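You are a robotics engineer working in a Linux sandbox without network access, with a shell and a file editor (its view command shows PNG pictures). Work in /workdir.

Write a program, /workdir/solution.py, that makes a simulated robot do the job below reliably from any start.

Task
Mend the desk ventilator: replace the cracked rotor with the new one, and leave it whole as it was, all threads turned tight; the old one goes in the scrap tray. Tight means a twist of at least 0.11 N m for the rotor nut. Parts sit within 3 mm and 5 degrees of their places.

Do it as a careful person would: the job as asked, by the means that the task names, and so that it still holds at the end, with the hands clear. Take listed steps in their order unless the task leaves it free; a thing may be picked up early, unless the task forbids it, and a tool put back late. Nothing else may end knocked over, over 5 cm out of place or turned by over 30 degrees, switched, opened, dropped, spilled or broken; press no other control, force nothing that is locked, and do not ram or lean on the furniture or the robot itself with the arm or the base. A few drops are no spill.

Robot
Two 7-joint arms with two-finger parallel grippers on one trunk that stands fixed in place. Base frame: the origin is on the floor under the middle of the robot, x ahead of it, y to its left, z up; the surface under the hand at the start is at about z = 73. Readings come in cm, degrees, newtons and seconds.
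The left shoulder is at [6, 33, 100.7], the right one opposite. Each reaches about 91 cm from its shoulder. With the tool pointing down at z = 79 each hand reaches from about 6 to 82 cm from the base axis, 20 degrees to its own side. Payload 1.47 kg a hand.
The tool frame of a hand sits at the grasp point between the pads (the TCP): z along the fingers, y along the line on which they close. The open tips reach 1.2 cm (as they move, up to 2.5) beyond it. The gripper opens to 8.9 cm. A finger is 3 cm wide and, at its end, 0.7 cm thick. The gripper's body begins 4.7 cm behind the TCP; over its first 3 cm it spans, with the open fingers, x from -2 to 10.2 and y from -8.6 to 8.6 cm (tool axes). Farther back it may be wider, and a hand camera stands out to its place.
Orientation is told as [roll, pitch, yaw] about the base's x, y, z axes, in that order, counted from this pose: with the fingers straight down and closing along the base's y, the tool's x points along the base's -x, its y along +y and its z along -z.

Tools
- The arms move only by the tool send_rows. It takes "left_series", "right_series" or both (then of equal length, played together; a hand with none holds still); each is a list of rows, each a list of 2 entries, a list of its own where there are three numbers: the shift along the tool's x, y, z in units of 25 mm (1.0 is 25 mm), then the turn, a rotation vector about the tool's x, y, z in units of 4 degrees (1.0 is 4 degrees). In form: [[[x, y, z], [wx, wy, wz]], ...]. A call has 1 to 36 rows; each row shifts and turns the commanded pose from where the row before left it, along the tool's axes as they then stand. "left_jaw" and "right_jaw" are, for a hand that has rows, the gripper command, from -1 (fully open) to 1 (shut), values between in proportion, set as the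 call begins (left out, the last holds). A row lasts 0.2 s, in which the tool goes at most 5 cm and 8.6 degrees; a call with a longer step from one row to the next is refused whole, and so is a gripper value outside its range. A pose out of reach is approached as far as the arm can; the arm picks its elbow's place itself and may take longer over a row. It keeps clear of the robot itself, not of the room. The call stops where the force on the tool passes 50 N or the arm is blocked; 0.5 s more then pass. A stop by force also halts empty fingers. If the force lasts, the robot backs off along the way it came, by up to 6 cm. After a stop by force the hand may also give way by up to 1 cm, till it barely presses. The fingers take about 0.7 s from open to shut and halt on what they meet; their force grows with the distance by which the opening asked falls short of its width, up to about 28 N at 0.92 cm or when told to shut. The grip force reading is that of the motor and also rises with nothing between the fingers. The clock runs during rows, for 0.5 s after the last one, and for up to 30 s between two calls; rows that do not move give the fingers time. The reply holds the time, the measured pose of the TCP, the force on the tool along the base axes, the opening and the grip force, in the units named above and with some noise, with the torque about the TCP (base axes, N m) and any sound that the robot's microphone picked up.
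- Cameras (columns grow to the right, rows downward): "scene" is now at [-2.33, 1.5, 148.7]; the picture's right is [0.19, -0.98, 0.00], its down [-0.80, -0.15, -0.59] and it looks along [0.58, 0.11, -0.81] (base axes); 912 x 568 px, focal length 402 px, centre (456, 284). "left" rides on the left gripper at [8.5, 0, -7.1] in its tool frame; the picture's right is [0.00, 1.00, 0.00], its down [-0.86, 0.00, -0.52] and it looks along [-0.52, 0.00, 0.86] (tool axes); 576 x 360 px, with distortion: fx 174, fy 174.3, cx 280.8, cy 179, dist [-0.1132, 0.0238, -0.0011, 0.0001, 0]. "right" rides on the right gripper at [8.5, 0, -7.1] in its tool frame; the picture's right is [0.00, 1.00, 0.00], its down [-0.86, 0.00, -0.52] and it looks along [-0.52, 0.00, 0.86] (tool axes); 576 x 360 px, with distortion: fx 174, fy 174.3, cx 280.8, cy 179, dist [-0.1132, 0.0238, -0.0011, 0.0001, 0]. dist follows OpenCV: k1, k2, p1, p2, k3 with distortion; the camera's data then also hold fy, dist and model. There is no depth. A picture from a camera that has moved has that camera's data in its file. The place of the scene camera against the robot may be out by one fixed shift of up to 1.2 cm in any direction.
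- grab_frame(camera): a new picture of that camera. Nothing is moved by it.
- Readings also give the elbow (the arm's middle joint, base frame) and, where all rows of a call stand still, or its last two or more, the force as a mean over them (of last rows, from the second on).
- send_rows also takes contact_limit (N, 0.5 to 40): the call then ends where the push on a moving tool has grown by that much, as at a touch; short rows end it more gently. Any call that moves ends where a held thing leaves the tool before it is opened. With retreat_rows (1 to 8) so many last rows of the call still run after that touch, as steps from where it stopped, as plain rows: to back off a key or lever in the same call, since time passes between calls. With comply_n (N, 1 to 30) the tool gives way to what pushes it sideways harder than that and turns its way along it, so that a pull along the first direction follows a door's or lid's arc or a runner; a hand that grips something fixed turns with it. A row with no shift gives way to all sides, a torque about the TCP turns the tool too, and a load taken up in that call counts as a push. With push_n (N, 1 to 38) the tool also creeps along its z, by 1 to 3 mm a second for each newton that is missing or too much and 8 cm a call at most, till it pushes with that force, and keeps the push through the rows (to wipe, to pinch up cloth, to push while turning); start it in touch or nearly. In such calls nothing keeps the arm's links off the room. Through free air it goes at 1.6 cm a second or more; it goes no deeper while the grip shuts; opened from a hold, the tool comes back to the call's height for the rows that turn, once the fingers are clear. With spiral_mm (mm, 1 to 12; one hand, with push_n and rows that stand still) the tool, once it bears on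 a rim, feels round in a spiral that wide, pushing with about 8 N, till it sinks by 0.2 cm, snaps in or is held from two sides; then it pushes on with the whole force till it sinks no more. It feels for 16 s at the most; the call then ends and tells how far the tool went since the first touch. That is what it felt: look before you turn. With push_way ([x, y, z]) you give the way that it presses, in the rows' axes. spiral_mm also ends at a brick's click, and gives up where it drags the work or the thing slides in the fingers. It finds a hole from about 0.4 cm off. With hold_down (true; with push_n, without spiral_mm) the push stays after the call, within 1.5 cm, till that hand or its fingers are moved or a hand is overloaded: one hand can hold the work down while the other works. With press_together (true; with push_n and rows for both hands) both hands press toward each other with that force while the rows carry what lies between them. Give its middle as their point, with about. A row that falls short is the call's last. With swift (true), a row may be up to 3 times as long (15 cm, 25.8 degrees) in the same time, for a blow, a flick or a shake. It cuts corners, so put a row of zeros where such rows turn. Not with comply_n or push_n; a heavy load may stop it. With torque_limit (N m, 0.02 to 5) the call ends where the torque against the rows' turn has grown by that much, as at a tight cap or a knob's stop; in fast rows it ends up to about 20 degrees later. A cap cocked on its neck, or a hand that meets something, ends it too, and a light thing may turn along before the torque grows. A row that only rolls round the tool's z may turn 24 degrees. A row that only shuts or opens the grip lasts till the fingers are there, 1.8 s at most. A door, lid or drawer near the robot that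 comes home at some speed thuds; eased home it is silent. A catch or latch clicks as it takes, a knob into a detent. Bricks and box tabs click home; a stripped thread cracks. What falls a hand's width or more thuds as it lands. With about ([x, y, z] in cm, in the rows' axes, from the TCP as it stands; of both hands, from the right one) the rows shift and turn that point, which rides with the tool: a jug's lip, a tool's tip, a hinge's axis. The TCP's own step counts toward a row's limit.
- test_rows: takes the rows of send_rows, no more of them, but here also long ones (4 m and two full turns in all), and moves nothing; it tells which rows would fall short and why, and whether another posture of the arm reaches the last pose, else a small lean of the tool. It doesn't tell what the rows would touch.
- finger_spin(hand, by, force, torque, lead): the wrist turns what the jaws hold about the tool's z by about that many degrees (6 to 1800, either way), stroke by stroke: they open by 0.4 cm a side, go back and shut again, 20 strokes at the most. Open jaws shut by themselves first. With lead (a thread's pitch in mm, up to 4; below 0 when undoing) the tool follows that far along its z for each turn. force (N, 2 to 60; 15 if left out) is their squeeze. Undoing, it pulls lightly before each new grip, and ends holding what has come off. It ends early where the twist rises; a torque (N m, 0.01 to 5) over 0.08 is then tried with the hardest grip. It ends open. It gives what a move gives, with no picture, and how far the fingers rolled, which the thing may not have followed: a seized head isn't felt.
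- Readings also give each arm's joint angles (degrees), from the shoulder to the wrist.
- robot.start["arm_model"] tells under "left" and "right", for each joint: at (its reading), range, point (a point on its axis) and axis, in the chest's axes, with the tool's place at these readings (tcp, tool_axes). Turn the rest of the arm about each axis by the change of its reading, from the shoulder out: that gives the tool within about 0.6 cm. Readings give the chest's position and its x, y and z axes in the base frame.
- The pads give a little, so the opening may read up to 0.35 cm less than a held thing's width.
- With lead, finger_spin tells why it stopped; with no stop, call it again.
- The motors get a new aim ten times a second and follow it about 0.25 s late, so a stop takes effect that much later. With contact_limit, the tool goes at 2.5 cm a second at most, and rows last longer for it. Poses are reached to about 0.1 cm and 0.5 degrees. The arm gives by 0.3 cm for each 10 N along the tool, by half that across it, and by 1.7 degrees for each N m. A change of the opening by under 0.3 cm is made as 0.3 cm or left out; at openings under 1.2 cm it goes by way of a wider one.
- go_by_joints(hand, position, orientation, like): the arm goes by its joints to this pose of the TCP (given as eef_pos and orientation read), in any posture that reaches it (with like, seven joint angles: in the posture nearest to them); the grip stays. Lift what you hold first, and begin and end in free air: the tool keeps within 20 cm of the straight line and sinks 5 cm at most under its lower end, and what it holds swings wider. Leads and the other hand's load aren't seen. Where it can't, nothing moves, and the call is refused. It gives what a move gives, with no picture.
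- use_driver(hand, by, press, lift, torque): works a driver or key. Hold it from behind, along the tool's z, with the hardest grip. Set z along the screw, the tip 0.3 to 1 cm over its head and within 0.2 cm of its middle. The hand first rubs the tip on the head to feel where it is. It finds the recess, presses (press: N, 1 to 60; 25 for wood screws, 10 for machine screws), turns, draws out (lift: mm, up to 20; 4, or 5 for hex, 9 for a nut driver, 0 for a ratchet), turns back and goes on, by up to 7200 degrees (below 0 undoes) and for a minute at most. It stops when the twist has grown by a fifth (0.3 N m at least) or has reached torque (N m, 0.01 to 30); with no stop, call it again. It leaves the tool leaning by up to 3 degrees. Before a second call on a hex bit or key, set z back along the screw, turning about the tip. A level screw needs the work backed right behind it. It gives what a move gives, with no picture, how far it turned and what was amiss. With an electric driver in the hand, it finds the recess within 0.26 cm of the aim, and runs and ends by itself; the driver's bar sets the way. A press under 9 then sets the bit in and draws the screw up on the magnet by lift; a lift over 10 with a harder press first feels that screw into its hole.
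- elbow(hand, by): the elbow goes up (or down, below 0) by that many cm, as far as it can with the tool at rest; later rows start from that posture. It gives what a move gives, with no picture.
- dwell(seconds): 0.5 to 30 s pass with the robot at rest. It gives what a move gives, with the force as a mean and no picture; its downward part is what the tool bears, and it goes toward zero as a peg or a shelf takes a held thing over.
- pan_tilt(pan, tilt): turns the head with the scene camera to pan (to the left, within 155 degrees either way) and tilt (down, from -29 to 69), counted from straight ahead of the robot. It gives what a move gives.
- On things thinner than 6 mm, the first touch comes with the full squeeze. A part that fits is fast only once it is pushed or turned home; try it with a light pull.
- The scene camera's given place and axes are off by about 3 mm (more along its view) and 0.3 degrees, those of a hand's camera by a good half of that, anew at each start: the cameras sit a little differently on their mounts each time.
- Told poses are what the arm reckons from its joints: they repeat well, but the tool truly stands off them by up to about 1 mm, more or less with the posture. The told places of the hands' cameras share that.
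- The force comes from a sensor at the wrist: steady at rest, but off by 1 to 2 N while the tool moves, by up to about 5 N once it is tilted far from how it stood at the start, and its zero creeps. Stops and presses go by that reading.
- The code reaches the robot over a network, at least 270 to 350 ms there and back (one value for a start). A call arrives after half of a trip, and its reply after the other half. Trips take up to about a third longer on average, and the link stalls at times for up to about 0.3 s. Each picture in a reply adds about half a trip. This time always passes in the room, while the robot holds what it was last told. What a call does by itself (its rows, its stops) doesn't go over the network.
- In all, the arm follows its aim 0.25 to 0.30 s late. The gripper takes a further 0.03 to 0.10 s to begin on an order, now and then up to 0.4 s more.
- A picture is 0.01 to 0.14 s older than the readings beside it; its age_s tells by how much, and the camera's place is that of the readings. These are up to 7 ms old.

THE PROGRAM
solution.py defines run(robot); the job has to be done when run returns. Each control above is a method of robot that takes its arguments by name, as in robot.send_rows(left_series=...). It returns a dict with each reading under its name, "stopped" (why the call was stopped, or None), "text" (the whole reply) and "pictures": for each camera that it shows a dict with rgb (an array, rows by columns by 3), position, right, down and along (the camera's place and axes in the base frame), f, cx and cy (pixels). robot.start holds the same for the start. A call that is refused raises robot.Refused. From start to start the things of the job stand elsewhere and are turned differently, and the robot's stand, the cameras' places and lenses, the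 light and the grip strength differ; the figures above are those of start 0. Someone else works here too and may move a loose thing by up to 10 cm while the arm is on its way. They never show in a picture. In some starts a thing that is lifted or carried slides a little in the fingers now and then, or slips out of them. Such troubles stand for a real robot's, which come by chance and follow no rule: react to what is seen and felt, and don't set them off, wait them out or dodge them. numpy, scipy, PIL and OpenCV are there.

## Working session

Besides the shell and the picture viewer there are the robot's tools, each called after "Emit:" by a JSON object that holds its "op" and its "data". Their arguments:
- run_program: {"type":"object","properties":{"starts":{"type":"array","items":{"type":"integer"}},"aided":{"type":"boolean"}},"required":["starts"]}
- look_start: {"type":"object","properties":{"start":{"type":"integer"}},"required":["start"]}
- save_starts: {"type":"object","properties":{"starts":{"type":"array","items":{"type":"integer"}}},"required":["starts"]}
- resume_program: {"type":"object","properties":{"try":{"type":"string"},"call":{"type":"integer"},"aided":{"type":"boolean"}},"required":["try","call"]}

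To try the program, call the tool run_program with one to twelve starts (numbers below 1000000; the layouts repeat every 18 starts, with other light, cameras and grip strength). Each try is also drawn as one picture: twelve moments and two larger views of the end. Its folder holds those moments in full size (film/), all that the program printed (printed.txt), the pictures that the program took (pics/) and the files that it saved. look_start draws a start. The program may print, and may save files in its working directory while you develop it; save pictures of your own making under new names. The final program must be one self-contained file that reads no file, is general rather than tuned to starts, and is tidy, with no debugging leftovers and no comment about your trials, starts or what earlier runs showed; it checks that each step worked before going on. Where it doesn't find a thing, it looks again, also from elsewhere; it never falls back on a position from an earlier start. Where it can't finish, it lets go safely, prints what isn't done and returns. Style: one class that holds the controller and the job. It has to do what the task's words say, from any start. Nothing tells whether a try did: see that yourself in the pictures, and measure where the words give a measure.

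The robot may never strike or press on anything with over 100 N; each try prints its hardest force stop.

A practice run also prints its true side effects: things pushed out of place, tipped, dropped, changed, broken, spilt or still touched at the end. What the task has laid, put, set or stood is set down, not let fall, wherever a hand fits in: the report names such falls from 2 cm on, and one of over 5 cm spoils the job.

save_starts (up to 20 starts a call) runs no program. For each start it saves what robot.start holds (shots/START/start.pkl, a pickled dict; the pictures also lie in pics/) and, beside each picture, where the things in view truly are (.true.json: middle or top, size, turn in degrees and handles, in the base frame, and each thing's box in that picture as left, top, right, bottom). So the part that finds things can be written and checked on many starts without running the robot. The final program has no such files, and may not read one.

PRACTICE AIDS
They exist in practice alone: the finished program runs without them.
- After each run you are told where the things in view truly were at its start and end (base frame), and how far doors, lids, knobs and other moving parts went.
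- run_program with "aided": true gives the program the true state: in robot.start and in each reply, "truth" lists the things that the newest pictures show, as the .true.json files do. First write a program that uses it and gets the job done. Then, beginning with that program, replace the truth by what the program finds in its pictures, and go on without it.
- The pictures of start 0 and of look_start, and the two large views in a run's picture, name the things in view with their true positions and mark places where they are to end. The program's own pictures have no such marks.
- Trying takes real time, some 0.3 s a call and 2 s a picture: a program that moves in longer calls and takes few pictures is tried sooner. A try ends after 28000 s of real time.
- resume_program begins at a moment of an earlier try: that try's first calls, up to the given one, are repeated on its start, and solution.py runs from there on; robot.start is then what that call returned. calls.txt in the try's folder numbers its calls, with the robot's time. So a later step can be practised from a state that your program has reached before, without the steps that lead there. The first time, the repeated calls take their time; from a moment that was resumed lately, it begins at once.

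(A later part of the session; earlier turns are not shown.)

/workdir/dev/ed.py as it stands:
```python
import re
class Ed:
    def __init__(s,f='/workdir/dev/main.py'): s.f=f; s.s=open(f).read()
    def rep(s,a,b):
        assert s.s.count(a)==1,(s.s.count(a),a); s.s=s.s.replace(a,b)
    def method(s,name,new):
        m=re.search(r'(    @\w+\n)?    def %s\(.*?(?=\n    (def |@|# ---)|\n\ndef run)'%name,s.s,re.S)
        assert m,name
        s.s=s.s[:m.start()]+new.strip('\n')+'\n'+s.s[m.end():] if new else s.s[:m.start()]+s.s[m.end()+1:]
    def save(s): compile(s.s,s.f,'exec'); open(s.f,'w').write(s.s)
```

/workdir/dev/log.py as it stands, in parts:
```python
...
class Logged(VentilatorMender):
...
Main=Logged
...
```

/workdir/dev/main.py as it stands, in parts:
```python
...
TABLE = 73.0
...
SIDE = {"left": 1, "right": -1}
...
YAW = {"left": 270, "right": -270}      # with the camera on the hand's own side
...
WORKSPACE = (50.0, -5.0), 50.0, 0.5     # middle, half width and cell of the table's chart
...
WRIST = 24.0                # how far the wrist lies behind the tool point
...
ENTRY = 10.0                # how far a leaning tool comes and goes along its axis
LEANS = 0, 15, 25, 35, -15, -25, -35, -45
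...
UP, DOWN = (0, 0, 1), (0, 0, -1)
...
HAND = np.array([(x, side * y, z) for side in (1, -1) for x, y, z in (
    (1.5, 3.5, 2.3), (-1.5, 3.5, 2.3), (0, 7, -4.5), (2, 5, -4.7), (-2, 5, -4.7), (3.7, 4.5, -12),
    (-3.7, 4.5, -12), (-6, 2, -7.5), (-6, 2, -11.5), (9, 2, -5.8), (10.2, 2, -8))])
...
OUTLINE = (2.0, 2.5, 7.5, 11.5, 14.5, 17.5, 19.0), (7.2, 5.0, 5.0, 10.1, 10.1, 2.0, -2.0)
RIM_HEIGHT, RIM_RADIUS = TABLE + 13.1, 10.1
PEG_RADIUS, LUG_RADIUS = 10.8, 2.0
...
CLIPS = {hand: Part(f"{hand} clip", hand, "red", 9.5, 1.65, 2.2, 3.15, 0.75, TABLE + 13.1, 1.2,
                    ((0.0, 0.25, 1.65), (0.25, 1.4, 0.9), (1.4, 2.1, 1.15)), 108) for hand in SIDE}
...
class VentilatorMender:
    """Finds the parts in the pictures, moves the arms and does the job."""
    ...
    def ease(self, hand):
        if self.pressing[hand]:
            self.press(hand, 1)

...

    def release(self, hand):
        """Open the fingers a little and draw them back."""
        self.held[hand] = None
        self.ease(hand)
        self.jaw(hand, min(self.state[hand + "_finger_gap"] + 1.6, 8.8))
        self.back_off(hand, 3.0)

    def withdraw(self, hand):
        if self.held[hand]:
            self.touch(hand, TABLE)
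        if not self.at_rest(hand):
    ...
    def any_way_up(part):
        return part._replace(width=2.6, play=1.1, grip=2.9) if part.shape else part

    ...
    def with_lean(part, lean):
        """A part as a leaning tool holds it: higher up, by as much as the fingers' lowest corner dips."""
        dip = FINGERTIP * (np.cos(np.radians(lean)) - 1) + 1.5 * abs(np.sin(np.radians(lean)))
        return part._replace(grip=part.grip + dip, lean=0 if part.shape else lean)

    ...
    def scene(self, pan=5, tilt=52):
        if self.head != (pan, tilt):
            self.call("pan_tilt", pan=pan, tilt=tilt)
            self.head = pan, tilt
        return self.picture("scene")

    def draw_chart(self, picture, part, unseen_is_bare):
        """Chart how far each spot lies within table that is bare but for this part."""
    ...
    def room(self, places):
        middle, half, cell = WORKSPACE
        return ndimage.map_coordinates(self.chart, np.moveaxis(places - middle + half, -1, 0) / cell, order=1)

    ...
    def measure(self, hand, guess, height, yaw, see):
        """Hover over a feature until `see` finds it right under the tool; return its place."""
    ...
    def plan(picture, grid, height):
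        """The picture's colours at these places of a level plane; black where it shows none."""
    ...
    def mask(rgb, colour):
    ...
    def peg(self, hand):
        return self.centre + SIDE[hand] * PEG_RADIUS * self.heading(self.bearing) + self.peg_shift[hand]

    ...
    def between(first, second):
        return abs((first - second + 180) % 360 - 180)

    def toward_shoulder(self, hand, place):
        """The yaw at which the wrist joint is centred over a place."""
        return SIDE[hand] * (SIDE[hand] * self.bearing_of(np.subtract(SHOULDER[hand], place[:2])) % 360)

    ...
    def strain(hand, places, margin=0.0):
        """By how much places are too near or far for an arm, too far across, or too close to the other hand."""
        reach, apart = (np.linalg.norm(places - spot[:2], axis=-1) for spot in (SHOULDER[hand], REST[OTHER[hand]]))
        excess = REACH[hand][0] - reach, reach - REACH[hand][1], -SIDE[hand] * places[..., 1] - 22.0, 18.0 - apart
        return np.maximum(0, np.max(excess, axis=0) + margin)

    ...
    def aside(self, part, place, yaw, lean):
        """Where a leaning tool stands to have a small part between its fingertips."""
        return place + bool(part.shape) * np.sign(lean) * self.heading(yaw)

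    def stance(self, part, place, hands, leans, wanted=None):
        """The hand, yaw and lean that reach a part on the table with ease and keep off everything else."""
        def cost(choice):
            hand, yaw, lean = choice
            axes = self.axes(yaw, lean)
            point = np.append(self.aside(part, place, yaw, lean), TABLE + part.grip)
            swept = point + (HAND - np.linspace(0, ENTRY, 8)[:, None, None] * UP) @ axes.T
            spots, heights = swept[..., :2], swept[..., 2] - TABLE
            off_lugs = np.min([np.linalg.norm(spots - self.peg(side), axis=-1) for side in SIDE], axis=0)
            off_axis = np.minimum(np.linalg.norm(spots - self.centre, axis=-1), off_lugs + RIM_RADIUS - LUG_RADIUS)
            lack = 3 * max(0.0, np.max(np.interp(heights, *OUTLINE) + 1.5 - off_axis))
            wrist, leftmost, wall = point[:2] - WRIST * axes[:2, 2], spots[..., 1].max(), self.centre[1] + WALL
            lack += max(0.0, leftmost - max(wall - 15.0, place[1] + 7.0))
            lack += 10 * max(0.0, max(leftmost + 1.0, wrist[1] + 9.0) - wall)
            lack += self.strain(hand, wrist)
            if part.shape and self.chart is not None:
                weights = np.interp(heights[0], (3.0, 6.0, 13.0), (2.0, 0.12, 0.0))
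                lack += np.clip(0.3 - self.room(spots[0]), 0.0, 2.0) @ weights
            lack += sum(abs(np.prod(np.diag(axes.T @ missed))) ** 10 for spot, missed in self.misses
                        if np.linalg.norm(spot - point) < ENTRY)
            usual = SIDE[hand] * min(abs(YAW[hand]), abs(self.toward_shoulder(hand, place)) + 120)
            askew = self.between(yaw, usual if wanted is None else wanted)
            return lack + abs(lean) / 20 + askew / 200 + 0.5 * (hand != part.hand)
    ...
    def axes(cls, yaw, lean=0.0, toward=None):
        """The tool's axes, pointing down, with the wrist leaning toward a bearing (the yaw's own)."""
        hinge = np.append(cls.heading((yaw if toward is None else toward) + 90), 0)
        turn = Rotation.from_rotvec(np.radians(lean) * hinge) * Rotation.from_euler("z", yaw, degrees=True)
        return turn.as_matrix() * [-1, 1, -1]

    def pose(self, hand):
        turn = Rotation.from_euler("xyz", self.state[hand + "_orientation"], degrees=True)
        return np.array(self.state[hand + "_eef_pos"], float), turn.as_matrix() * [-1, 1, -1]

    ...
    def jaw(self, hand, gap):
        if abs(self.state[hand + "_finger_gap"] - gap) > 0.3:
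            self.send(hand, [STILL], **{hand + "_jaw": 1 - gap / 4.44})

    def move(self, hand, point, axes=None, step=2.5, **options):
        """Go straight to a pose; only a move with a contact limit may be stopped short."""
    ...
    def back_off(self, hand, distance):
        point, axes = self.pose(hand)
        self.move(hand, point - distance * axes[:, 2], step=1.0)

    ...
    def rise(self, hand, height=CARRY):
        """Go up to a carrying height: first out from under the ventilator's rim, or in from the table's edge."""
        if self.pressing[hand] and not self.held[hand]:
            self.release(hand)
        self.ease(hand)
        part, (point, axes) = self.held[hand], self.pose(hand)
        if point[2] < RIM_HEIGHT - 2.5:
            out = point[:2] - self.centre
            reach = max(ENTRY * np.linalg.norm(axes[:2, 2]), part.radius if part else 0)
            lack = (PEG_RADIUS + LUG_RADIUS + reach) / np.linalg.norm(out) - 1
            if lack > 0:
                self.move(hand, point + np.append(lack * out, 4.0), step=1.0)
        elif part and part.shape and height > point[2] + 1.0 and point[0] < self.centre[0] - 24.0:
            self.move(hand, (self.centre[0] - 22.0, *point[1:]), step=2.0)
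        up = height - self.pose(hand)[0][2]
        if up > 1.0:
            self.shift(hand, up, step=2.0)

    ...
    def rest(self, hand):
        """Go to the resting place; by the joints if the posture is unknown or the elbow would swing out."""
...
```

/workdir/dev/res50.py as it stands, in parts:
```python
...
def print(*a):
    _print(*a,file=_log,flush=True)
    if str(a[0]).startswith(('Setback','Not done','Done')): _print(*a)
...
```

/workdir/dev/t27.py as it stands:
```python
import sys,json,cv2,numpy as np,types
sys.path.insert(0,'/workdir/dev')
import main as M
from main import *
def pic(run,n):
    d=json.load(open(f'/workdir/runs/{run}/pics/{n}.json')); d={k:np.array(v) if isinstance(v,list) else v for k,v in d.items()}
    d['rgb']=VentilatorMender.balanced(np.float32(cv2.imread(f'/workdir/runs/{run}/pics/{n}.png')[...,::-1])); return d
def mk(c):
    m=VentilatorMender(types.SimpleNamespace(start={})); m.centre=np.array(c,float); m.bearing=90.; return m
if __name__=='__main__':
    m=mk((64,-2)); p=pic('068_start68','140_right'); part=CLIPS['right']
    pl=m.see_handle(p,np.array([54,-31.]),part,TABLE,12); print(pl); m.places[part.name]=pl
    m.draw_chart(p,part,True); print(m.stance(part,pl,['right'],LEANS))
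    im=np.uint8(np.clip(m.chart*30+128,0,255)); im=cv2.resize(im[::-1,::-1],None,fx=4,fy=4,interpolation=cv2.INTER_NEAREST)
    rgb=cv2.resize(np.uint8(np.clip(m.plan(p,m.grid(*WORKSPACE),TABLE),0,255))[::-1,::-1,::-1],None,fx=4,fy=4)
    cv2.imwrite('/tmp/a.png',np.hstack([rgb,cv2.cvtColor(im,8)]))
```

View /tmp/a.png

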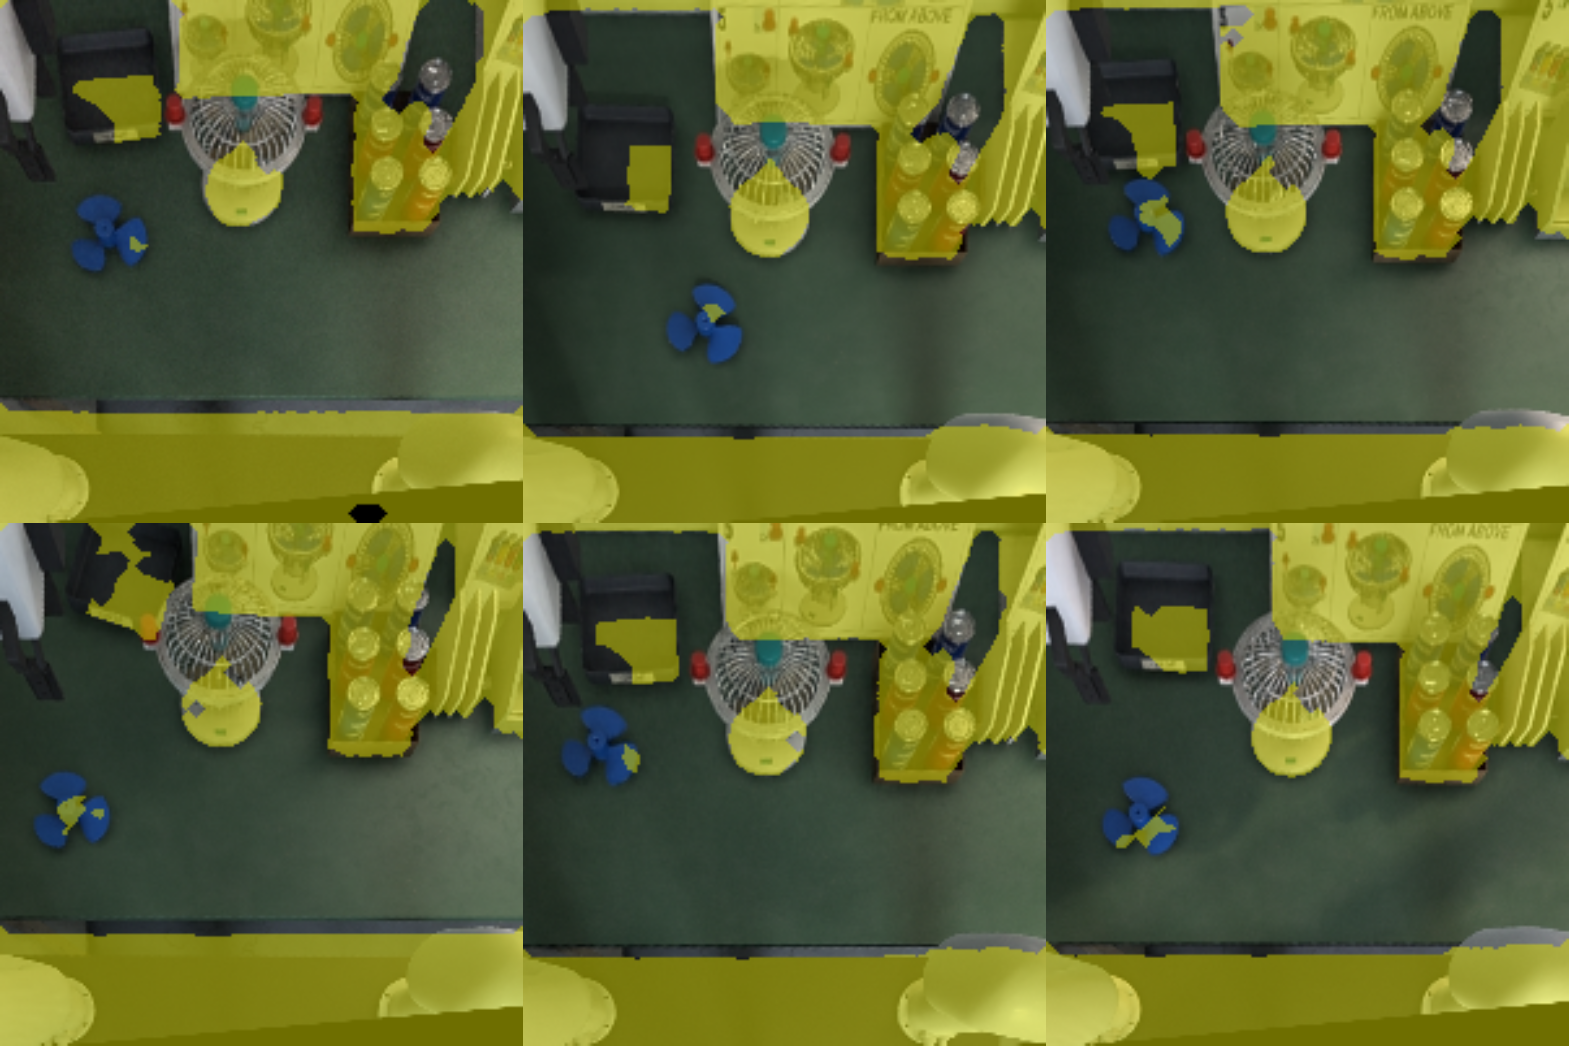

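```bash
cd /workdir/dev && cp main.py main_v8.py && cat > e28.py <<'E'
from ed import Ed
e=Ed()
e.rep('''        self.centre = None                      # the ventilator's axis
''','''        self.clutter = None                     # and how far each is from tall things
        self.centre = None                      # the ventilator's axis
''')
e.rep('''        self.calibrate("left", self.centre, RIM_HEIGHT, self.see_rim)
''','''        views = self.calibrate("left", self.centre, RIM_HEIGHT, self.see_rim)
''')
e.rep('''        self.calibrate("right", self.peg("right"), clip.seat + 2.8, see_clip)   # high, to see it against the table
        self.rest("right")
''','''        high = clip.seat + 2.8      # to see the clip against the table
        views += self.calibrate("right", self.peg("right"), high, see_clip)
        self.rest("right")
        self.chart_clutter(views + [self.scene()])
''')
e.method('calibrate','''
    def calibrate(self, hand, guess, height, see):
        """Learn how far a camera is off its told place from two opposite views of a feature; return these."""
        places, frames, views = [], [], []
        for yaw in (90 * SIDE[hand], YAW[hand]):
            places.append(self.measure(hand, guess, height, yaw, see))
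            frames.append(self.pose(hand)[1][:2, :2])
            views.append(self.view)
        if any(place is None for place in places):
            raise RuntimeError(f"the {hand} camera does not see the ventilator")
        shift = np.linalg.solve(frames[0] - frames[1], places[1] - places[0])
        if np.linalg.norm(shift) > 1.0:
            raise RuntimeError(f"the two views of the {hand} camera disagree")
        self.camera_shift[hand][:2] += shift
        return views
''')
e.method('draw_chart','''
    def chart_table(self, picture, part, unseen_is_bare):
        """Chart the table that is bare but for this part."""
        grid = self.grid(*WORKSPACE)
        rgb = self.plan(picture, grid, TABLE)
        away = np.linalg.norm(grid - self.places[part.name], axis=-1)
        coloured = self.mask(rgb, part.colour)
        own = ndimage.binary_propagation(coloured & (away < 1.5), mask=coloured & (away < 4.5))
        bare = self.mask(rgb, "table") | ndimage.binary_dilation(own)
        self.chart = self.depth_within(ndimage.binary_closing(np.where(rgb.any(axis=-1), bare, unseen_is_bare)))

    def chart_clutter(self, pictures):
        """Chart the wide patches over which no picture has a low line of sight to the table."""
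        grid = self.grid(*WORKSPACE)
        plans = [self.plan(picture, grid, TABLE + height) for picture in pictures for height in (0.0, 3.5, 7.0)]
        clear = [ndimage.binary_opening(self.mask(rgb, "table") & ~self.mask(rgb, "teal"), iterations=4)
                 for rgb in plans]
        labels, _ = ndimage.label(~np.any(clear, axis=0) & (grid[..., 0] > self.centre[0] - 35.0))
        areas = np.bincount(labels.ravel()) * WORKSPACE[2] ** 2
        self.clutter = self.depth_within((labels == 0) | (areas[labels] < 250.0))
''')
e.method('room','''
    @staticmethod
    def depth_within(free):
        return (ndimage.distance_transform_edt(free) - ndimage.distance_transform_edt(~free)) * WORKSPACE[2]

    @staticmethod
    def read(chart, places):
        middle, half, cell = WORKSPACE
        return ndimage.map_coordinates(chart, np.moveaxis(places - middle + half, -1, 0) / cell, order=1,
                                       mode="nearest")
''')
e.s=e.s.replace('self.draw_chart(','self.chart_table(')
e.rep('''                lack += np.clip(0.3 - self.room(spots[0]), 0.0, 2.0) @ weights
''','''                lack += np.clip(0.3 - self.read(self.chart, spots[0]), 0.0, 2.0) @ weights
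''')
e.rep('''            wrist, leftmost, wall =''','''            lack += 2 * max(0.0, np.minimum(1.0 - self.read(self.clutter, spots), CLUTTER_HEIGHT - heights).max())
            wrist, leftmost, wall =''')
e.rep('''WALL = 50.0 ''','''CLUTTER_HEIGHT = 10.5       # over the table, of the other things that stand on it
WALL = 50.0 ''')
e.save()
E
python e28.py && cat > t29.py <<'E'
from t27 import *
import glob,os,importlib.util,itertools
from multiprocessing import Pool
def load(f):
    sp=importlib.util.spec_from_file_location(f,f'/workdir/dev/{f}.py'); m=importlib.util.module_from_spec(sp); sp.loader.exec_module(m); return m
H=HAND; n=len(H)//2
groups=[[0,1,2],[n,n+1,n+2],[2,3,4],[n+2,n+3,n+4],[3,4,5,6,n+3,n+4,n+5,n+6],[4,7,8,n+4,n+7,n+8],[9,10,n+9,n+10,5,n+5]]
rng=np.random.default_rng(0)
D=np.vstack([H]+[H[a]*t+H[b]*(1-t) for g in groups for a,b in itertools.combinations(g,2) for t in np.linspace(0,1,7)[1:-1]])
CANS=np.array([(x,y) for x in(-5.3,3,11.3) for y in(-24.3,-32.6)])
def truth(m,part,place,yaw,lean):
    ax=m.axes(yaw,lean); pt=np.append(m.aside(part,place,yaw,lean),TABLE+m.with_lean(m.any_way_up(part),lean).grip)
    s=(pt+(D-np.linspace(0,10,11)[:,None,None]*UP)@ax.T).reshape(-1,3)-np.append(m.centre,TABLE)
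    can=np.minimum(2.65-np.linalg.norm(s[:,None,:2]-CANS,axis=-1).min(1),9.2-s[:,2]).max()
    tray=np.minimum(np.min([12.15,8]-abs(s[:,:2]-(3,-28.5)),axis=1),3.4-s[:,2]).max()
    r=np.linalg.norm(s[:,:2],axis=1); lug=np.hypot(s[:,0],abs(s[:,1])-10.8)
    fan=(np.interp(s[:,2],*OUTLINE)-np.minimum(r,lug+8.1)).max()
    board=(s[:,0]-17.5-0.3*s[:,2])[(s[:,1]<10)&(s[:,1]>-28)].max(initial=-9)
    return can,tray,fan,board
run,c='068_start73',(59,-2)
pics=[pic(run,n) for n in ('020_left','027_left','034_right','040_right','072_scene')]
def one(a):
    f,x,y=a; mod=MODS[f]; m=mod.VentilatorMender(types.SimpleNamespace(start={})); m.centre=np.array(c,float); m.bearing=90.
    if f=='main': m.clutter=CL
    if np.hypot(x,y)<8.5 or (abs(x-3)<13.4 and y<-19.2): return '   .   '
    part=CLIPS['right']; place=m.centre+(x,y)
    h,_,_=m.stance(part,place,SIDE,LEANS)
    g=m.grid(*WORKSPACE)-m.centre
    bare=~((np.hypot(g[...,0],g[...,1])<7.2)|(abs(g-(3,-28.5))<(12.15,8)).all(-1)|((g[...,0]>17.5)&(g[...,1]<10)))
    m.chart=VentilatorMender.depth_within(bare)
    h,yaw,lean=m.stance(part,place,[h],LEANS)
    t=truth(m,part,place,yaw,lean); k=int(np.argmax(t))
    return '%s%3d%+3d'%(h[0] if t[k]<0 else 'ctfb'[k] if t[k]<0.8 else 'CTFB'[k],yaw%360,lean)
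MODS={f:load(f) for f in sys.argv[1:]}
m=mk(c); m.chart_clutter(pics); CL=m.clutter
xs=[15.5,13,10,7,4,0,-4,-7,-10.5,-12,-14,-16]; ys=[2,-2,-6,-9,-11,-13,-15,-17,-19,-22,-25,-28,-32,-36]
for f in MODS:
    with Pool(4) as p: r=p.map(one,[(f,x,y) for x in xs for y in ys])
    print(f); print('     '+' '.join('%7d'%y for y in ys))
    for i,x in enumerate(xs): print('%4d '%x+' '.join(r[i*len(ys):(i+1)*len(ys)]))
E
time python t29.py main_v8 main
```

```text
main_v8
           2      -2      -6      -9     -11     -13     -15     -17     -19     -22     -25     -28     -32     -36
  15 B285-45 B 75-45 B 60-45 B 60-15 B195+15 B195+15 B165+15 C165+15 C210+15    .       .       .       .       .   
  13 b270-45 b 90-45 C 75-35 c 75-15 r 60-15 c 45-15 c180+15 b105 +0 b 90 +0    .       .       .       .       .   
  10 f255-45 f105-45 C 90-45 C105-25 C105-15 c 75 +0 c120 +0 c 90 +0 t 90 +0    .       .       .       .       .   
   7    .       .    c120-45 C120-35 C120-25 C120-15 c 90-15 c 90 +0 t 90 +0    .       .       .       .       .   
   4    .       .       .    C120-45 c135-25 r150-25 C135-15 t180-15 t 90 +0    .       .       .       .       .   
   0    .       .       .    F 90-25 T 45-45 F 90-15 F195+25 c 90-15 t 90 +0    .       .       .       .       .   
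  -4    .       .       .    r 45-45 r 45-45 c 45-35 r 45-15 t 60-15 t 90 +0    .       .       .       .       .   
  -7    .       .    l 45-45 r 60-35 r 60-25 r 60-15 r 60-15 r 75 +0 t 90 +0    .       .       .       .       .   
 -10 r  0-45 r  0-45 r 60-35 r 75-25 r 75-15 r105 +0 r 75 +0 r 75 +0 t 90 +0 t135 +0 r180+15 r180+15 r180+15 c 60 +0
 -12 r  0-35 r  0-35 r 90-35 r 90-15 r 90-15 r 90 +0 r 90 +0 r 90 +0 t 90 +0 t135 +0 c345 +0 r180 +0 c165 +0 c 60 +0
 -14 r  0-25 r 75-25 r 90-15 r 90 +0 r 90 +0 r 90 +0 r 90 +0 r 90 +0 r 90 +0 r105 +0 C 90 +0 r 90 +0 C 90 +0 r 90 +0
 -16 r  0-15 r120+15 r 75 +0 r 90 +0 r 90 +0 r 90 +0 r 90 +0 r 90 +0 r 90 +0 r 90 +0 r 90 +0 r 90 +0 r 90 +0 r 90 +0
main
           2      -2      -6      -9     -11     -13     -15     -17     -19     -22     -25     -28     -32     -36
  15 B180 +0 B180 +0 B180 +0 B180 +0 B195+15 B180+15 B165+15 C165+15 C210+15    .       .       .       .       .   
  13 b270-45 b 90-45 C 75-35 r240+35 r225+25 r225+15 B150 +0 r135+15 b 90 +0    .       .       .       .       .   
  10 f255-45 f105-45 F 90-25 f255+15 r255+15 r255 +0 r240 +0 r255 +0 r 90+15    .       .       .       .       .   
   7    .       .    F120-35 c120-25 F240+15 F165 +0 r225 +0 c 90 +0 t 90 +0    .       .       .       .       .   
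   4    .       .       .    f135-35 F150-15 r150-25 F225 +0 c 75 +0 t 90 +0    .       .       .       .       .   
   0    .       .       .    F 90-25 T 45-45 F195+25 F195+25 F 90 +0 t 90 +0    .       .       .       .       .   
  -4    .       .       .    r 45-45 r 45-35 r  0-35 r345-45 t165+35 t 90 +0    .       .       .       .       .   
  -7    .       .    l 45-45 r 60-35 r 60-25 r 60-15 r165+25 t150+15 c285 +0    .       .       .       .       .   
 -10 r345-45 r  0-45 r 60-35 r 75-25 r 75-15 r  0 +0 r 75 +0 r345 +0 c345 +0 c330 +0 r180+15 r180+15 r180+15 c 45 +0
 -12 r  0-35 r  0-35 r 90-35 r 90-15 r 90-15 r 90 +0 r 90 +0 r 90 +0 r345 +0 r345 +0 c345 +0 r165+15 r165+15 r 45 +0
 -14 r  0-25 r 75-25 r 90-15 r 90 +0 r 90 +0 r 90 +0 r 90 +0 r 90 +0 r 90 +0 r210 +0 r345 +0 r 30 +0 r 30 +0 r 60 +0
 -16 r  0-15 r120+15 r 75 +0 r 90 +0 r 90 +0 r 90 +0 r 90 +0 r 90 +0 r 90 +0 r 90 +0 r105 +0 r 75 +0 r 90 +0 r 75 +0
real	0m12.309s
user	0m23.220s
sys	0m0.173s
```

```bash
cd /workdir && python - <<'E'
import glob,re,numpy as np
n=0
for f in sorted(glob.glob('runs/*/printed.txt')):
    L=open(f).read().split('\n')
    for i,l in enumerate(L):
        m=re.match(r'Setback-drop (left clip|right clip|nut) .*from r=(\S+) b=(\S+) z=(\S+) -> r=(\S+) b=(\S+) z=(\S+) tilt (\S+)',l)
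        if not m: continue
        n+=1
        r,b,z=map(float,m.groups()[4:7]); x,y=r*np.cos(np.radians(b)),r*np.sin(np.radians(b))
        if z<5 and ((y<0 and x>-16) or x>6) and r>3:
            j=next((k for k in range(i,len(L)) if L[k].startswith('Setback-test')),len(L)-1)
            print(f.split('/')[1],m[1],'from',m[2],m[3],m[4],'-> (%.0f,%.0f)'%(x,y),'setbacks',j-i-2,L[j].split()[-1:] )
print(n)
E
cat dev/slips.py | head -30; grep -h "Setback in" runs/{033,053,055,062,068}_*/printed.txt | sort | uniq -c | sort -rn
```

```text
037_start0 left clip from 9.3 110 21.9 -> (16,9) setbacks 4 ['FAILED']
037_start10 right clip from 10.8 271 19.0 -> (17,-20) setbacks 4 ['FAILED']
037_start5 right clip from 12.0 263 22.1 -> (3,-16) setbacks 0 ['OK']
047_start0 right clip from 25.0 237 22.0 -> (-13,-21) setbacks 7 ['FAILED']
047_start1 right clip from 28.5 235 22.0 -> (-11,-27) setbacks 6 ['OK']
047_start10 right clip from 28.5 235 22.1 -> (-16,-23) setbacks 0 ['OK']
047_start15 right clip from 27.3 238 22.0 -> (-12,-17) setbacks 3 ['OK']
047_start2 right clip from 24.0 238 22.0 -> (-11,-21) setbacks 0 ['OK']
047_start5 right clip from 23.9 239 22.0 -> (-11,-19) setbacks 0 ['OK']
058_start16 right clip from 18.2 246 22.0 -> (-4,-16) setbacks 5 ['OK']
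058_start7 right clip from 18.2 247 22.1 -> (-9,-17) setbacks 0 ['OK']
058_start8 right clip from 13.6 258 21.9 -> (-12,-14) setbacks 0 ['OK']
058_start9 right clip from 27.8 236 22.0 -> (-16,-23) setbacks 0 ['OK']
067_start0 right clip from 13.6 257 21.9 -> (-7,-12) setbacks 0 ['OK']
067_start13 right clip from 27.7 238 21.9 -> (-15,-26) setbacks 0 ['OK']
067_start14 right clip from 10.8 271 20.0 -> (11,-19) setbacks 1 ['OK']
067_start15 left clip from 10.7 90 18.7 -> (6,26) setbacks 0 ['OK']
067_start4 right clip from 10.7 271 19.1 -> (12,-9) setbacks 7 ['FAILED']
067_start7 right clip from 12.3 263 21.9 -> (10,-10) setbacks 3 ['OK']
79
import re,glob,sys,numpy as np
rows=[]
for f in sorted(glob.glob('/workdir/runs/0[2-9]*/log.txt')):
    L=open(f).read().split('\n'); run=f.split('/')[-2]
    for i,l in enumerate(L):
        if 'the held thing left the tool' in l and l[0]=='#':
            p=eval(re.search(r' p=(\[.*?\])',l).group(1)); t=float(l.split()[1]); where=l.split()[2]
            m=re.search(r"the (.*) is not in the fingers",L[i+1]); part=m.group(1).split(': the ')[-1] if m else '?'
            t0=next((float(k.split()[1]) for k in L[i::-1] if 'grip>jaw' in k),0)
            q=next((k for k in L[i:] if ('FIND '+part in k) or 'nowhere' in k),'')
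            m=re.search(r'\[\s*([-\d.]+)\s+([-\d.]+)\s*\] ([\d.]+) (\[.*?\])',q)
            print(run,part,'>'.join(where.split('>')[-3:]),np.round(p).tolist(),'dt',round(t-t0,1),'->',(round(float(m[1])-p[0]),round(float(m[2])-p[1]),m[3],m[4]) if m else q[-25:])
      8 Setback in 'take the guard off': the left hand met something on its way
      8 Setback in 'put the old rotor in the scrap tray': the old rotor is nowhere to be seen
      7 Setback in 'screw the nut on tight': the ventilator's rim is not in sight
      6 Setback in 'take the left clip off': the left clip is nowhere to be seen
      6 Setback in 'fit the right clip': the ventilator's rim is not in sight
      6 Setback in 'fit the right clip': the right clip is not in the fingers
      5 Setback in 'screw the nut on tight': the nut is not in the fingers
      4 Setback in 'take the right clip off': the right clip is not in the fingers
      4 Setback in 'fit the new rotor': the new rotor is not in the fingers
      4 Setback in 'fit the guard': the guard is not in the fingers
      2 Setback in 'unscrew the nut': the nut is not in the fingers
      2 Setback in 'take the left clip off': the left clip is not in the fingers
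      2 Setback in 'take the guard off': the guard is not in the fingers
      2 Setback in 'screw the nut on tight': stopped in row 11 (left hand): the force on the tool passed its limit at 63 N (the readings are from after the stop); the commanded pose is now the measured one
      2 Setback in 'fit the left clip': the left clip is not in the fingers
      2 Setback in 'fit the guard': the guard does not go onto its seat
      1 Setback in clearing the left hand: stopped in row 6 (left hand): the force on the tool passed its limit at 50 N (the readings are from after the stop); the commanded pose is now the measured one
      1 Setback in clearing the left hand: stopped in row 5 (left hand): the force on the tool passed its limit at 80 N (the readings are from after the stop); the commanded pose is now the measured one
      1 Setback in 'take the right clip off': the right hand met something on its way
      1 Setback in 'take the right clip off': the fingers met something beside the right clip
      1 Setback in 'screw the nut on tight': the nut does not go onto its seat
      1 Setback in 'screw the nut on tight': stopped in row 11 (left hand): the force on the tool passed its limit at 81 N (the readings are from after the stop); the commanded pose is now the measured one
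      1 Setback in 'screw the nut on tight': stopped in row 11 (left hand): the force on the tool passed its limit at 50 N (the readings are from after the stop); the commanded pose is now the measured one
```

```bash
cd /workdir/dev && python - <<'E'
from ed import Ed
e=Ed()
e.rep('''/ cell, order=1,
                                       mode="nearest")''','''/ cell, order=1, cval=half)''')
e.rep("if np.linalg.norm(spot - point) < ENTRY)","if np.linalg.norm(spot - point) < ENTRY + 3.0)")
e.save()
E
nproc; for v in "a 2 0.5" "b 3 0.5" "c 2 0.0" "d 1 1.0" "e 4 0.0"; do set -- $v; sed "s/lack += 2 \* max(0.0, np.minimum(1.0 - self.read/lack += $2 * max(0.0, np.minimum($3 - self.read/" main.py > /workdir/dev/var_$1.py; done
cat > t30.py <<'E'
import sys
src=open('t29.py').read().split('xs=[15.5')[0].replace("if f=='main':","if f!='main_v8':")
exec(src)
rng=np.random.default_rng(1)
pts=[p for p in rng.uniform((-16,-38),(16,0),(520,2)) if not(np.hypot(*p)<8.5 or (abs(p[0]-3)<13.4 and p[1]<-19.2))]
def best(p):
    m=mk(c); part=CLIPS['right']
    return min(max(truth(m,part,m.centre+p,y,l)) for y in range(0,360,15) for l in LEANS)
with Pool(4) as P:
    b=np.array(P.map(best,pts)); print(len(pts),'feasible',(b<0).sum(),'near',(b<0.8).sum())
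    for f in MODS:
        r=[s[0] for s in P.map(one,[(f,*p) for p in pts])]
        print(f,{k:r.count(k) for k in 'rlctfbCTFB'})
E
time python t30.py main_v8 main var_a var_b var_c var_d var_e
```

```text
2
250 feasible 203 near 235
main_v8 {'r': 107, 'l': 4, 'c': 41, 't': 13, 'f': 2, 'b': 3, 'C': 52, 'T': 2, 'F': 13, 'B': 13}
main {'r': 135, 'l': 16, 'c': 18, 't': 14, 'f': 6, 'b': 2, 'C': 12, 'T': 0, 'F': 35, 'B': 12}
var_a {'r': 133, 'l': 15, 'c': 20, 't': 13, 'f': 10, 'b': 4, 'C': 9, 'T': 0, 'F': 36, 'B': 10}
var_b {'r': 134, 'l': 15, 'c': 15, 't': 14, 'f': 10, 'b': 3, 'C': 6, 'T': 0, 'F': 45, 'B': 8}
var_c {'r': 138, 'l': 12, 'c': 18, 't': 15, 'f': 12, 'b': 4, 'C': 9, 'T': 0, 'F': 33, 'B': 9}
var_d {'r': 134, 'l': 11, 'c': 26, 't': 14, 'f': 4, 'b': 4, 'C': 23, 'T': 2, 'F': 19, 'B': 13}
var_e {'r': 136, 'l': 14, 'c': 12, 't': 12, 'f': 11, 'b': 3, 'C': 3, 'T': 2, 'F': 49, 'B': 8}
real	2m2.143s
user	4m1.260s
sys	0m0.172s
```

```bash
cd /workdir/dev && python - <<'E'
s=open('main.py').read()
for n,kf,mf,kc,mc in (('a',2,1.5,2,0.5),('b',3,1.5,3,0.5),('c',3,1.5,3,1.0),('d',4,1.2,4,0.3),('e',3,1.5,2,0.7)):
    t=s.replace("lack = 3 * max(0.0, np.max(np.interp(heights, *OUTLINE) + 1.5 - off_axis))",f"lack = {kf} * max(0.0, np.max(np.interp(heights, *OUTLINE) + {mf} - off_axis)) ** 2")
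    t=t.replace("lack += 2 * max(0.0, np.minimum(1.0 - self.read(self.clutter, spots), CLUTTER_HEIGHT - heights).max())",f"lack += {kc} * max(0.0, np.minimum({mc} - self.read(self.clutter, spots), CLUTTER_HEIGHT - heights).max()) ** 2")
    assert t.count('** 2')==s.count('** 2')+2
    open(f'var_{n}.py','w').write(t)
t=open('t30.py').read().replace("    b=np.array(P.map(best","    if 0: b=np.array(P.map(best"); open('t30.py','w').write(t)
E
time python t30.py var_a var_b var_c var_d var_e; sed -i "s/if f=='main':/if f!='main_v8':/" t29.py; python t29.py var_b
```

```text
var_a {'r': 143, 'l': 16, 'c': 14, 't': 10, 'f': 16, 'b': 5, 'C': 3, 'T': 1, 'F': 28, 'B': 14}
var_b {'r': 144, 'l': 17, 'c': 13, 't': 12, 'f': 17, 'b': 5, 'C': 3, 'T': 1, 'F': 23, 'B': 15}
var_c {'r': 144, 'l': 15, 'c': 11, 't': 11, 'f': 14, 'b': 4, 'C': 3, 'T': 0, 'F': 30, 'B': 18}
var_d {'r': 146, 'l': 13, 'c': 13, 't': 11, 'f': 18, 'b': 4, 'C': 3, 'T': 2, 'F': 27, 'B': 13}
var_e {'r': 143, 'l': 17, 'c': 22, 't': 10, 'f': 13, 'b': 5, 'C': 5, 'T': 1, 'F': 19, 'B': 15}
var_b
           2      -2      -6      -9     -11     -13     -15     -17     -19     -22     -25     -28     -32     -36
  15 B180 +0 B180 +0 B180 +0 B180 +0 B195+15 B180+15 B165+15 B150+15 T135+15    .       .       .       .       .   
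  13 b270-45 F 75-45 C 75-35 r240+35 r225+25 r225+15 r165+15 r135+15 T120+15    .       .       .       .       .   
  10 B210-35 f105-45 f105-25 f255+25 r255+15 r255 +0 r240 +0 r255 +0 r 90+15    .       .       .       .       .   
   7    .       .    F120-35 f135-25 f135-15 F165 +0 r225 +0 r 60+15 t 75+15    .       .       .       .       .   
   4    .       .       .    f135-35 F210+35 f165-15 F225 +0 c 75 +0 t 90 +0    .       .       .       .       .   
   0    .       .       .    C 60-45 T 45-45 l 15-45 c  0-45 F 90 +0 t 90 +0    .       .       .       .       .   
  -4    .       .       .    r 45-45 r 45-35 r  0-35 r345-45 t165+35 t 90 +0    .       .       .       .       .   
  -7    .       .    l 45-45 r 60-35 r 60-25 r 60-15 r165+25 t150+15 c285 +0    .       .       .       .       .   
 -10 r  0-45 r  0-45 r 60-35 r 75-25 r 75-15 r  0 +0 r 75 +0 r 75 +0 c345 +0 c330 +0 r180+15 r180+15 r180+15 c 45 +0
 -12 r  0-35 r  0-35 r 60-25 r 90-15 r 90 +0 r 90 +0 r 90 +0 r 90 +0 r345 +0 r345 +0 c345 +0 r165+15 r165+15 r 45 +0
 -14 r  0-25 r 75-25 r 90-15 r 90 +0 r 90 +0 r 90 +0 r 90 +0 r 90 +0 r 90 +0 r105 +0 r 30 +0 r 30 +0 r 45 +0 r 60 +0
 -16 r  0-15 r120+15 r 75 +0 r 90 +0 r 90 +0 r 90 +0 r 90 +0 r 90 +0 r 90 +0 r 90 +0 r 90 +0 r 75 +0 r 90 +0 r 90 +0
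real	1m6.691s
user	2m11.219s
sys	0m0.155s
```

```bash
cd /workdir/dev && rm var_*.py && python - <<'E'
import glob,pickle,numpy as np
r=[]
for f in glob.glob('/workdir/runs/067_start[047]/p0*.pkl'):
    s=pickle.load(open(f,'rb'))['state']
    for h in('left','right'): r.append((round(s[h+'_finger_gap']*2)/2,s[h+'_grip_force']))
r=np.array(r)
for g in np.unique(r[:,0]): print(g,np.percentile(r[r[:,0]==g,1],[0,50,100]))
E
cat > e29.py <<'E'
from ed import Ed
e=Ed()
e.method('stance','''
    def crowding(self, part, point, axes):
        """How badly a hand that comes to this pose grazes the ventilator, the wall and the things around."""
        back = np.arange(0, ENTRY + 7.0, 1.5)[:, None, None]
        swept = point + HAND @ axes.T - np.minimum(back, ENTRY) * axes[:, 2] + np.maximum(back - ENTRY, 0) * UP
        spots, heights = swept[..., :2], swept[..., 2] - TABLE
        off_lugs = np.min([np.linalg.norm(spots - self.peg(side), axis=-1) for side in SIDE], axis=0)
        off_axis = np.minimum(np.linalg.norm(spots - self.centre, axis=-1), off_lugs + RIM_RADIUS - LUG_RADIUS)
        in_ventilator = np.interp(heights, *OUTLINE) + 1.5 - off_axis
        in_clutter = np.minimum(0.5 - self.read(self.clutter, spots), CLUTTER_HEIGHT - heights)
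        lack = 3 * in_ventilator.max(initial=0) ** 2 + 3 * in_clutter.max(initial=0) ** 2
        leftmost, wall = spots[..., 1].max(), self.centre[1] + WALL
        lack += max(0.0, leftmost - max(wall - 15.0, point[1] + 7.0))
        lack += 10 * max(0.0, max(leftmost + 1.0, point[1] - WRIST * axes[1, 2] + 9.0) - wall)
        if part.shape and self.chart is not None:
            weights = np.interp(heights[0], (3.0, 6.0, 13.0), (2.0, 0.12, 0.0))
            lack += np.clip(0.3 - self.read(self.chart, spots[0]), 0.0, 2.0) @ weights
        return lack

    def stance(self, part, place, hands, leans, wanted=None):
        """The hand, yaw and lean that reach a part on the table with ease and keep off everything else."""
        def cost(choice):
            hand, yaw, lean = choice
            axes = self.axes(yaw, lean)
            point = np.append(self.aside(part, place, yaw, lean), TABLE + part.grip)
            lack = self.crowding(part, point, axes) + self.strain(hand, point[:2] - WRIST * axes[:2, 2])
            lack += sum(abs(np.prod(np.diag(axes.T @ missed))) ** 10 for spot, missed in self.misses
                        if np.linalg.norm(spot - point) < ENTRY + 3.0)
            usual = SIDE[hand] * min(abs(YAW[hand]), abs(self.toward_shoulder(hand, place)) + 120)
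            askew = self.between(yaw, usual if wanted is None else wanted)
            return lack + abs(lean) / 20 + askew / 200 + 0.5 * (hand != part.hand)
        return min(((hand, SIDE[hand] * yaw, lean) for hand in hands for lean in leans for yaw in range(0, 331, 15)
                    if abs(yaw - abs(self.toward_shoulder(hand, place))) < 160), key=cost)
''')
e.method('release','''
    def release(self, hand):
        """Open the fingers a little, unless they stand wide and slack, and draw them back."""
        self.held[hand] = None
        self.ease(hand)
        gap = self.state[hand + "_finger_gap"]
        if gap < 5.0 or self.state[hand + "_grip_force"] > 3.0:
            self.jaw(hand, min(gap + 1.6, 8.8))
        self.back_off(hand, 3.0)
''')
e.rep('''            lack = (PEG_RADIUS + LUG_RADIUS + reach) / np.linalg.norm(out) - 1
            if lack > 0:
                self.move(hand, point + np.append(lack * out, 4.0), step=1.0)
''','''            lack = PEG_RADIUS + LUG_RADIUS + reach - np.linalg.norm(out)
            if lack > 0 and part and not part.shape:
                self.move(hand, point + np.append(lack * out / np.linalg.norm(out), 4.0), step=1.0)
            elif lack > 0:
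                self.back_off(hand, min(ENTRY, 2.5 * lack))
''')
e.save()
E
python e29.py && awk 'length>118' main.py; python t30.py main
cat > only.py <<'E'

_attempt=Main.attempt
def _only(s,name,step):
    return _attempt(s,name,step) if name in ONLY else True
Main.attempt=_only
_note=Logged.note
def _cans(s,r):
    _note(s,r)
    for t in r.get('truth') or []:
        if ' can' in t['name']:
            old=s.known.setdefault('cans',[]); c=np.array(t['centre'])
            d=min([np.linalg.norm(o-c) for o in old],default=99)
            if d>0.25:
                old.append(c)
                if d<6: print('Setback-can moved',c.tolist(),round(d,1),'call',s.ncall)
Logged.note=_cans
E
cd .. && (cat dev/main.py dev/log.py dev/fumble.py dev/only.py; echo "SEED=31; COUNT=1; WEIGHTS=[0,1,0,0,0,0,0,0,0,0]; ONLY=('find the ventilator','take the right clip off')") > solution.py
```

```text
0.0 [17.7 22.1 22.8]
1.5 [0.  0.1 0.2]
2.0 [27.3 27.8 27.9]
2.5 [0.1 0.1 0.1]
3.0 [27.8  27.85 27.9 ]
3.5 [27.7 27.7 27.7]
4.0 [ 0.1 27.6 27.7]
4.5 [0.   0.05 0.1 ]
5.0 [0.  0.  0.1]
5.5 [0.   0.05 0.1 ]
6.0 [0.  0.1 0.2]
6.5 [0.   0.05 0.2 ]
7.0 [0.1 0.1 0.3]
7.5 [0.   0.05 0.1 ]
9.0 [0.  0.  0.2]
main {'r': 147, 'l': 17, 'c': 13, 't': 13, 'f': 17, 'b': 5, 'C': 3, 'T': 1, 'F': 19, 'B': 15}
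```

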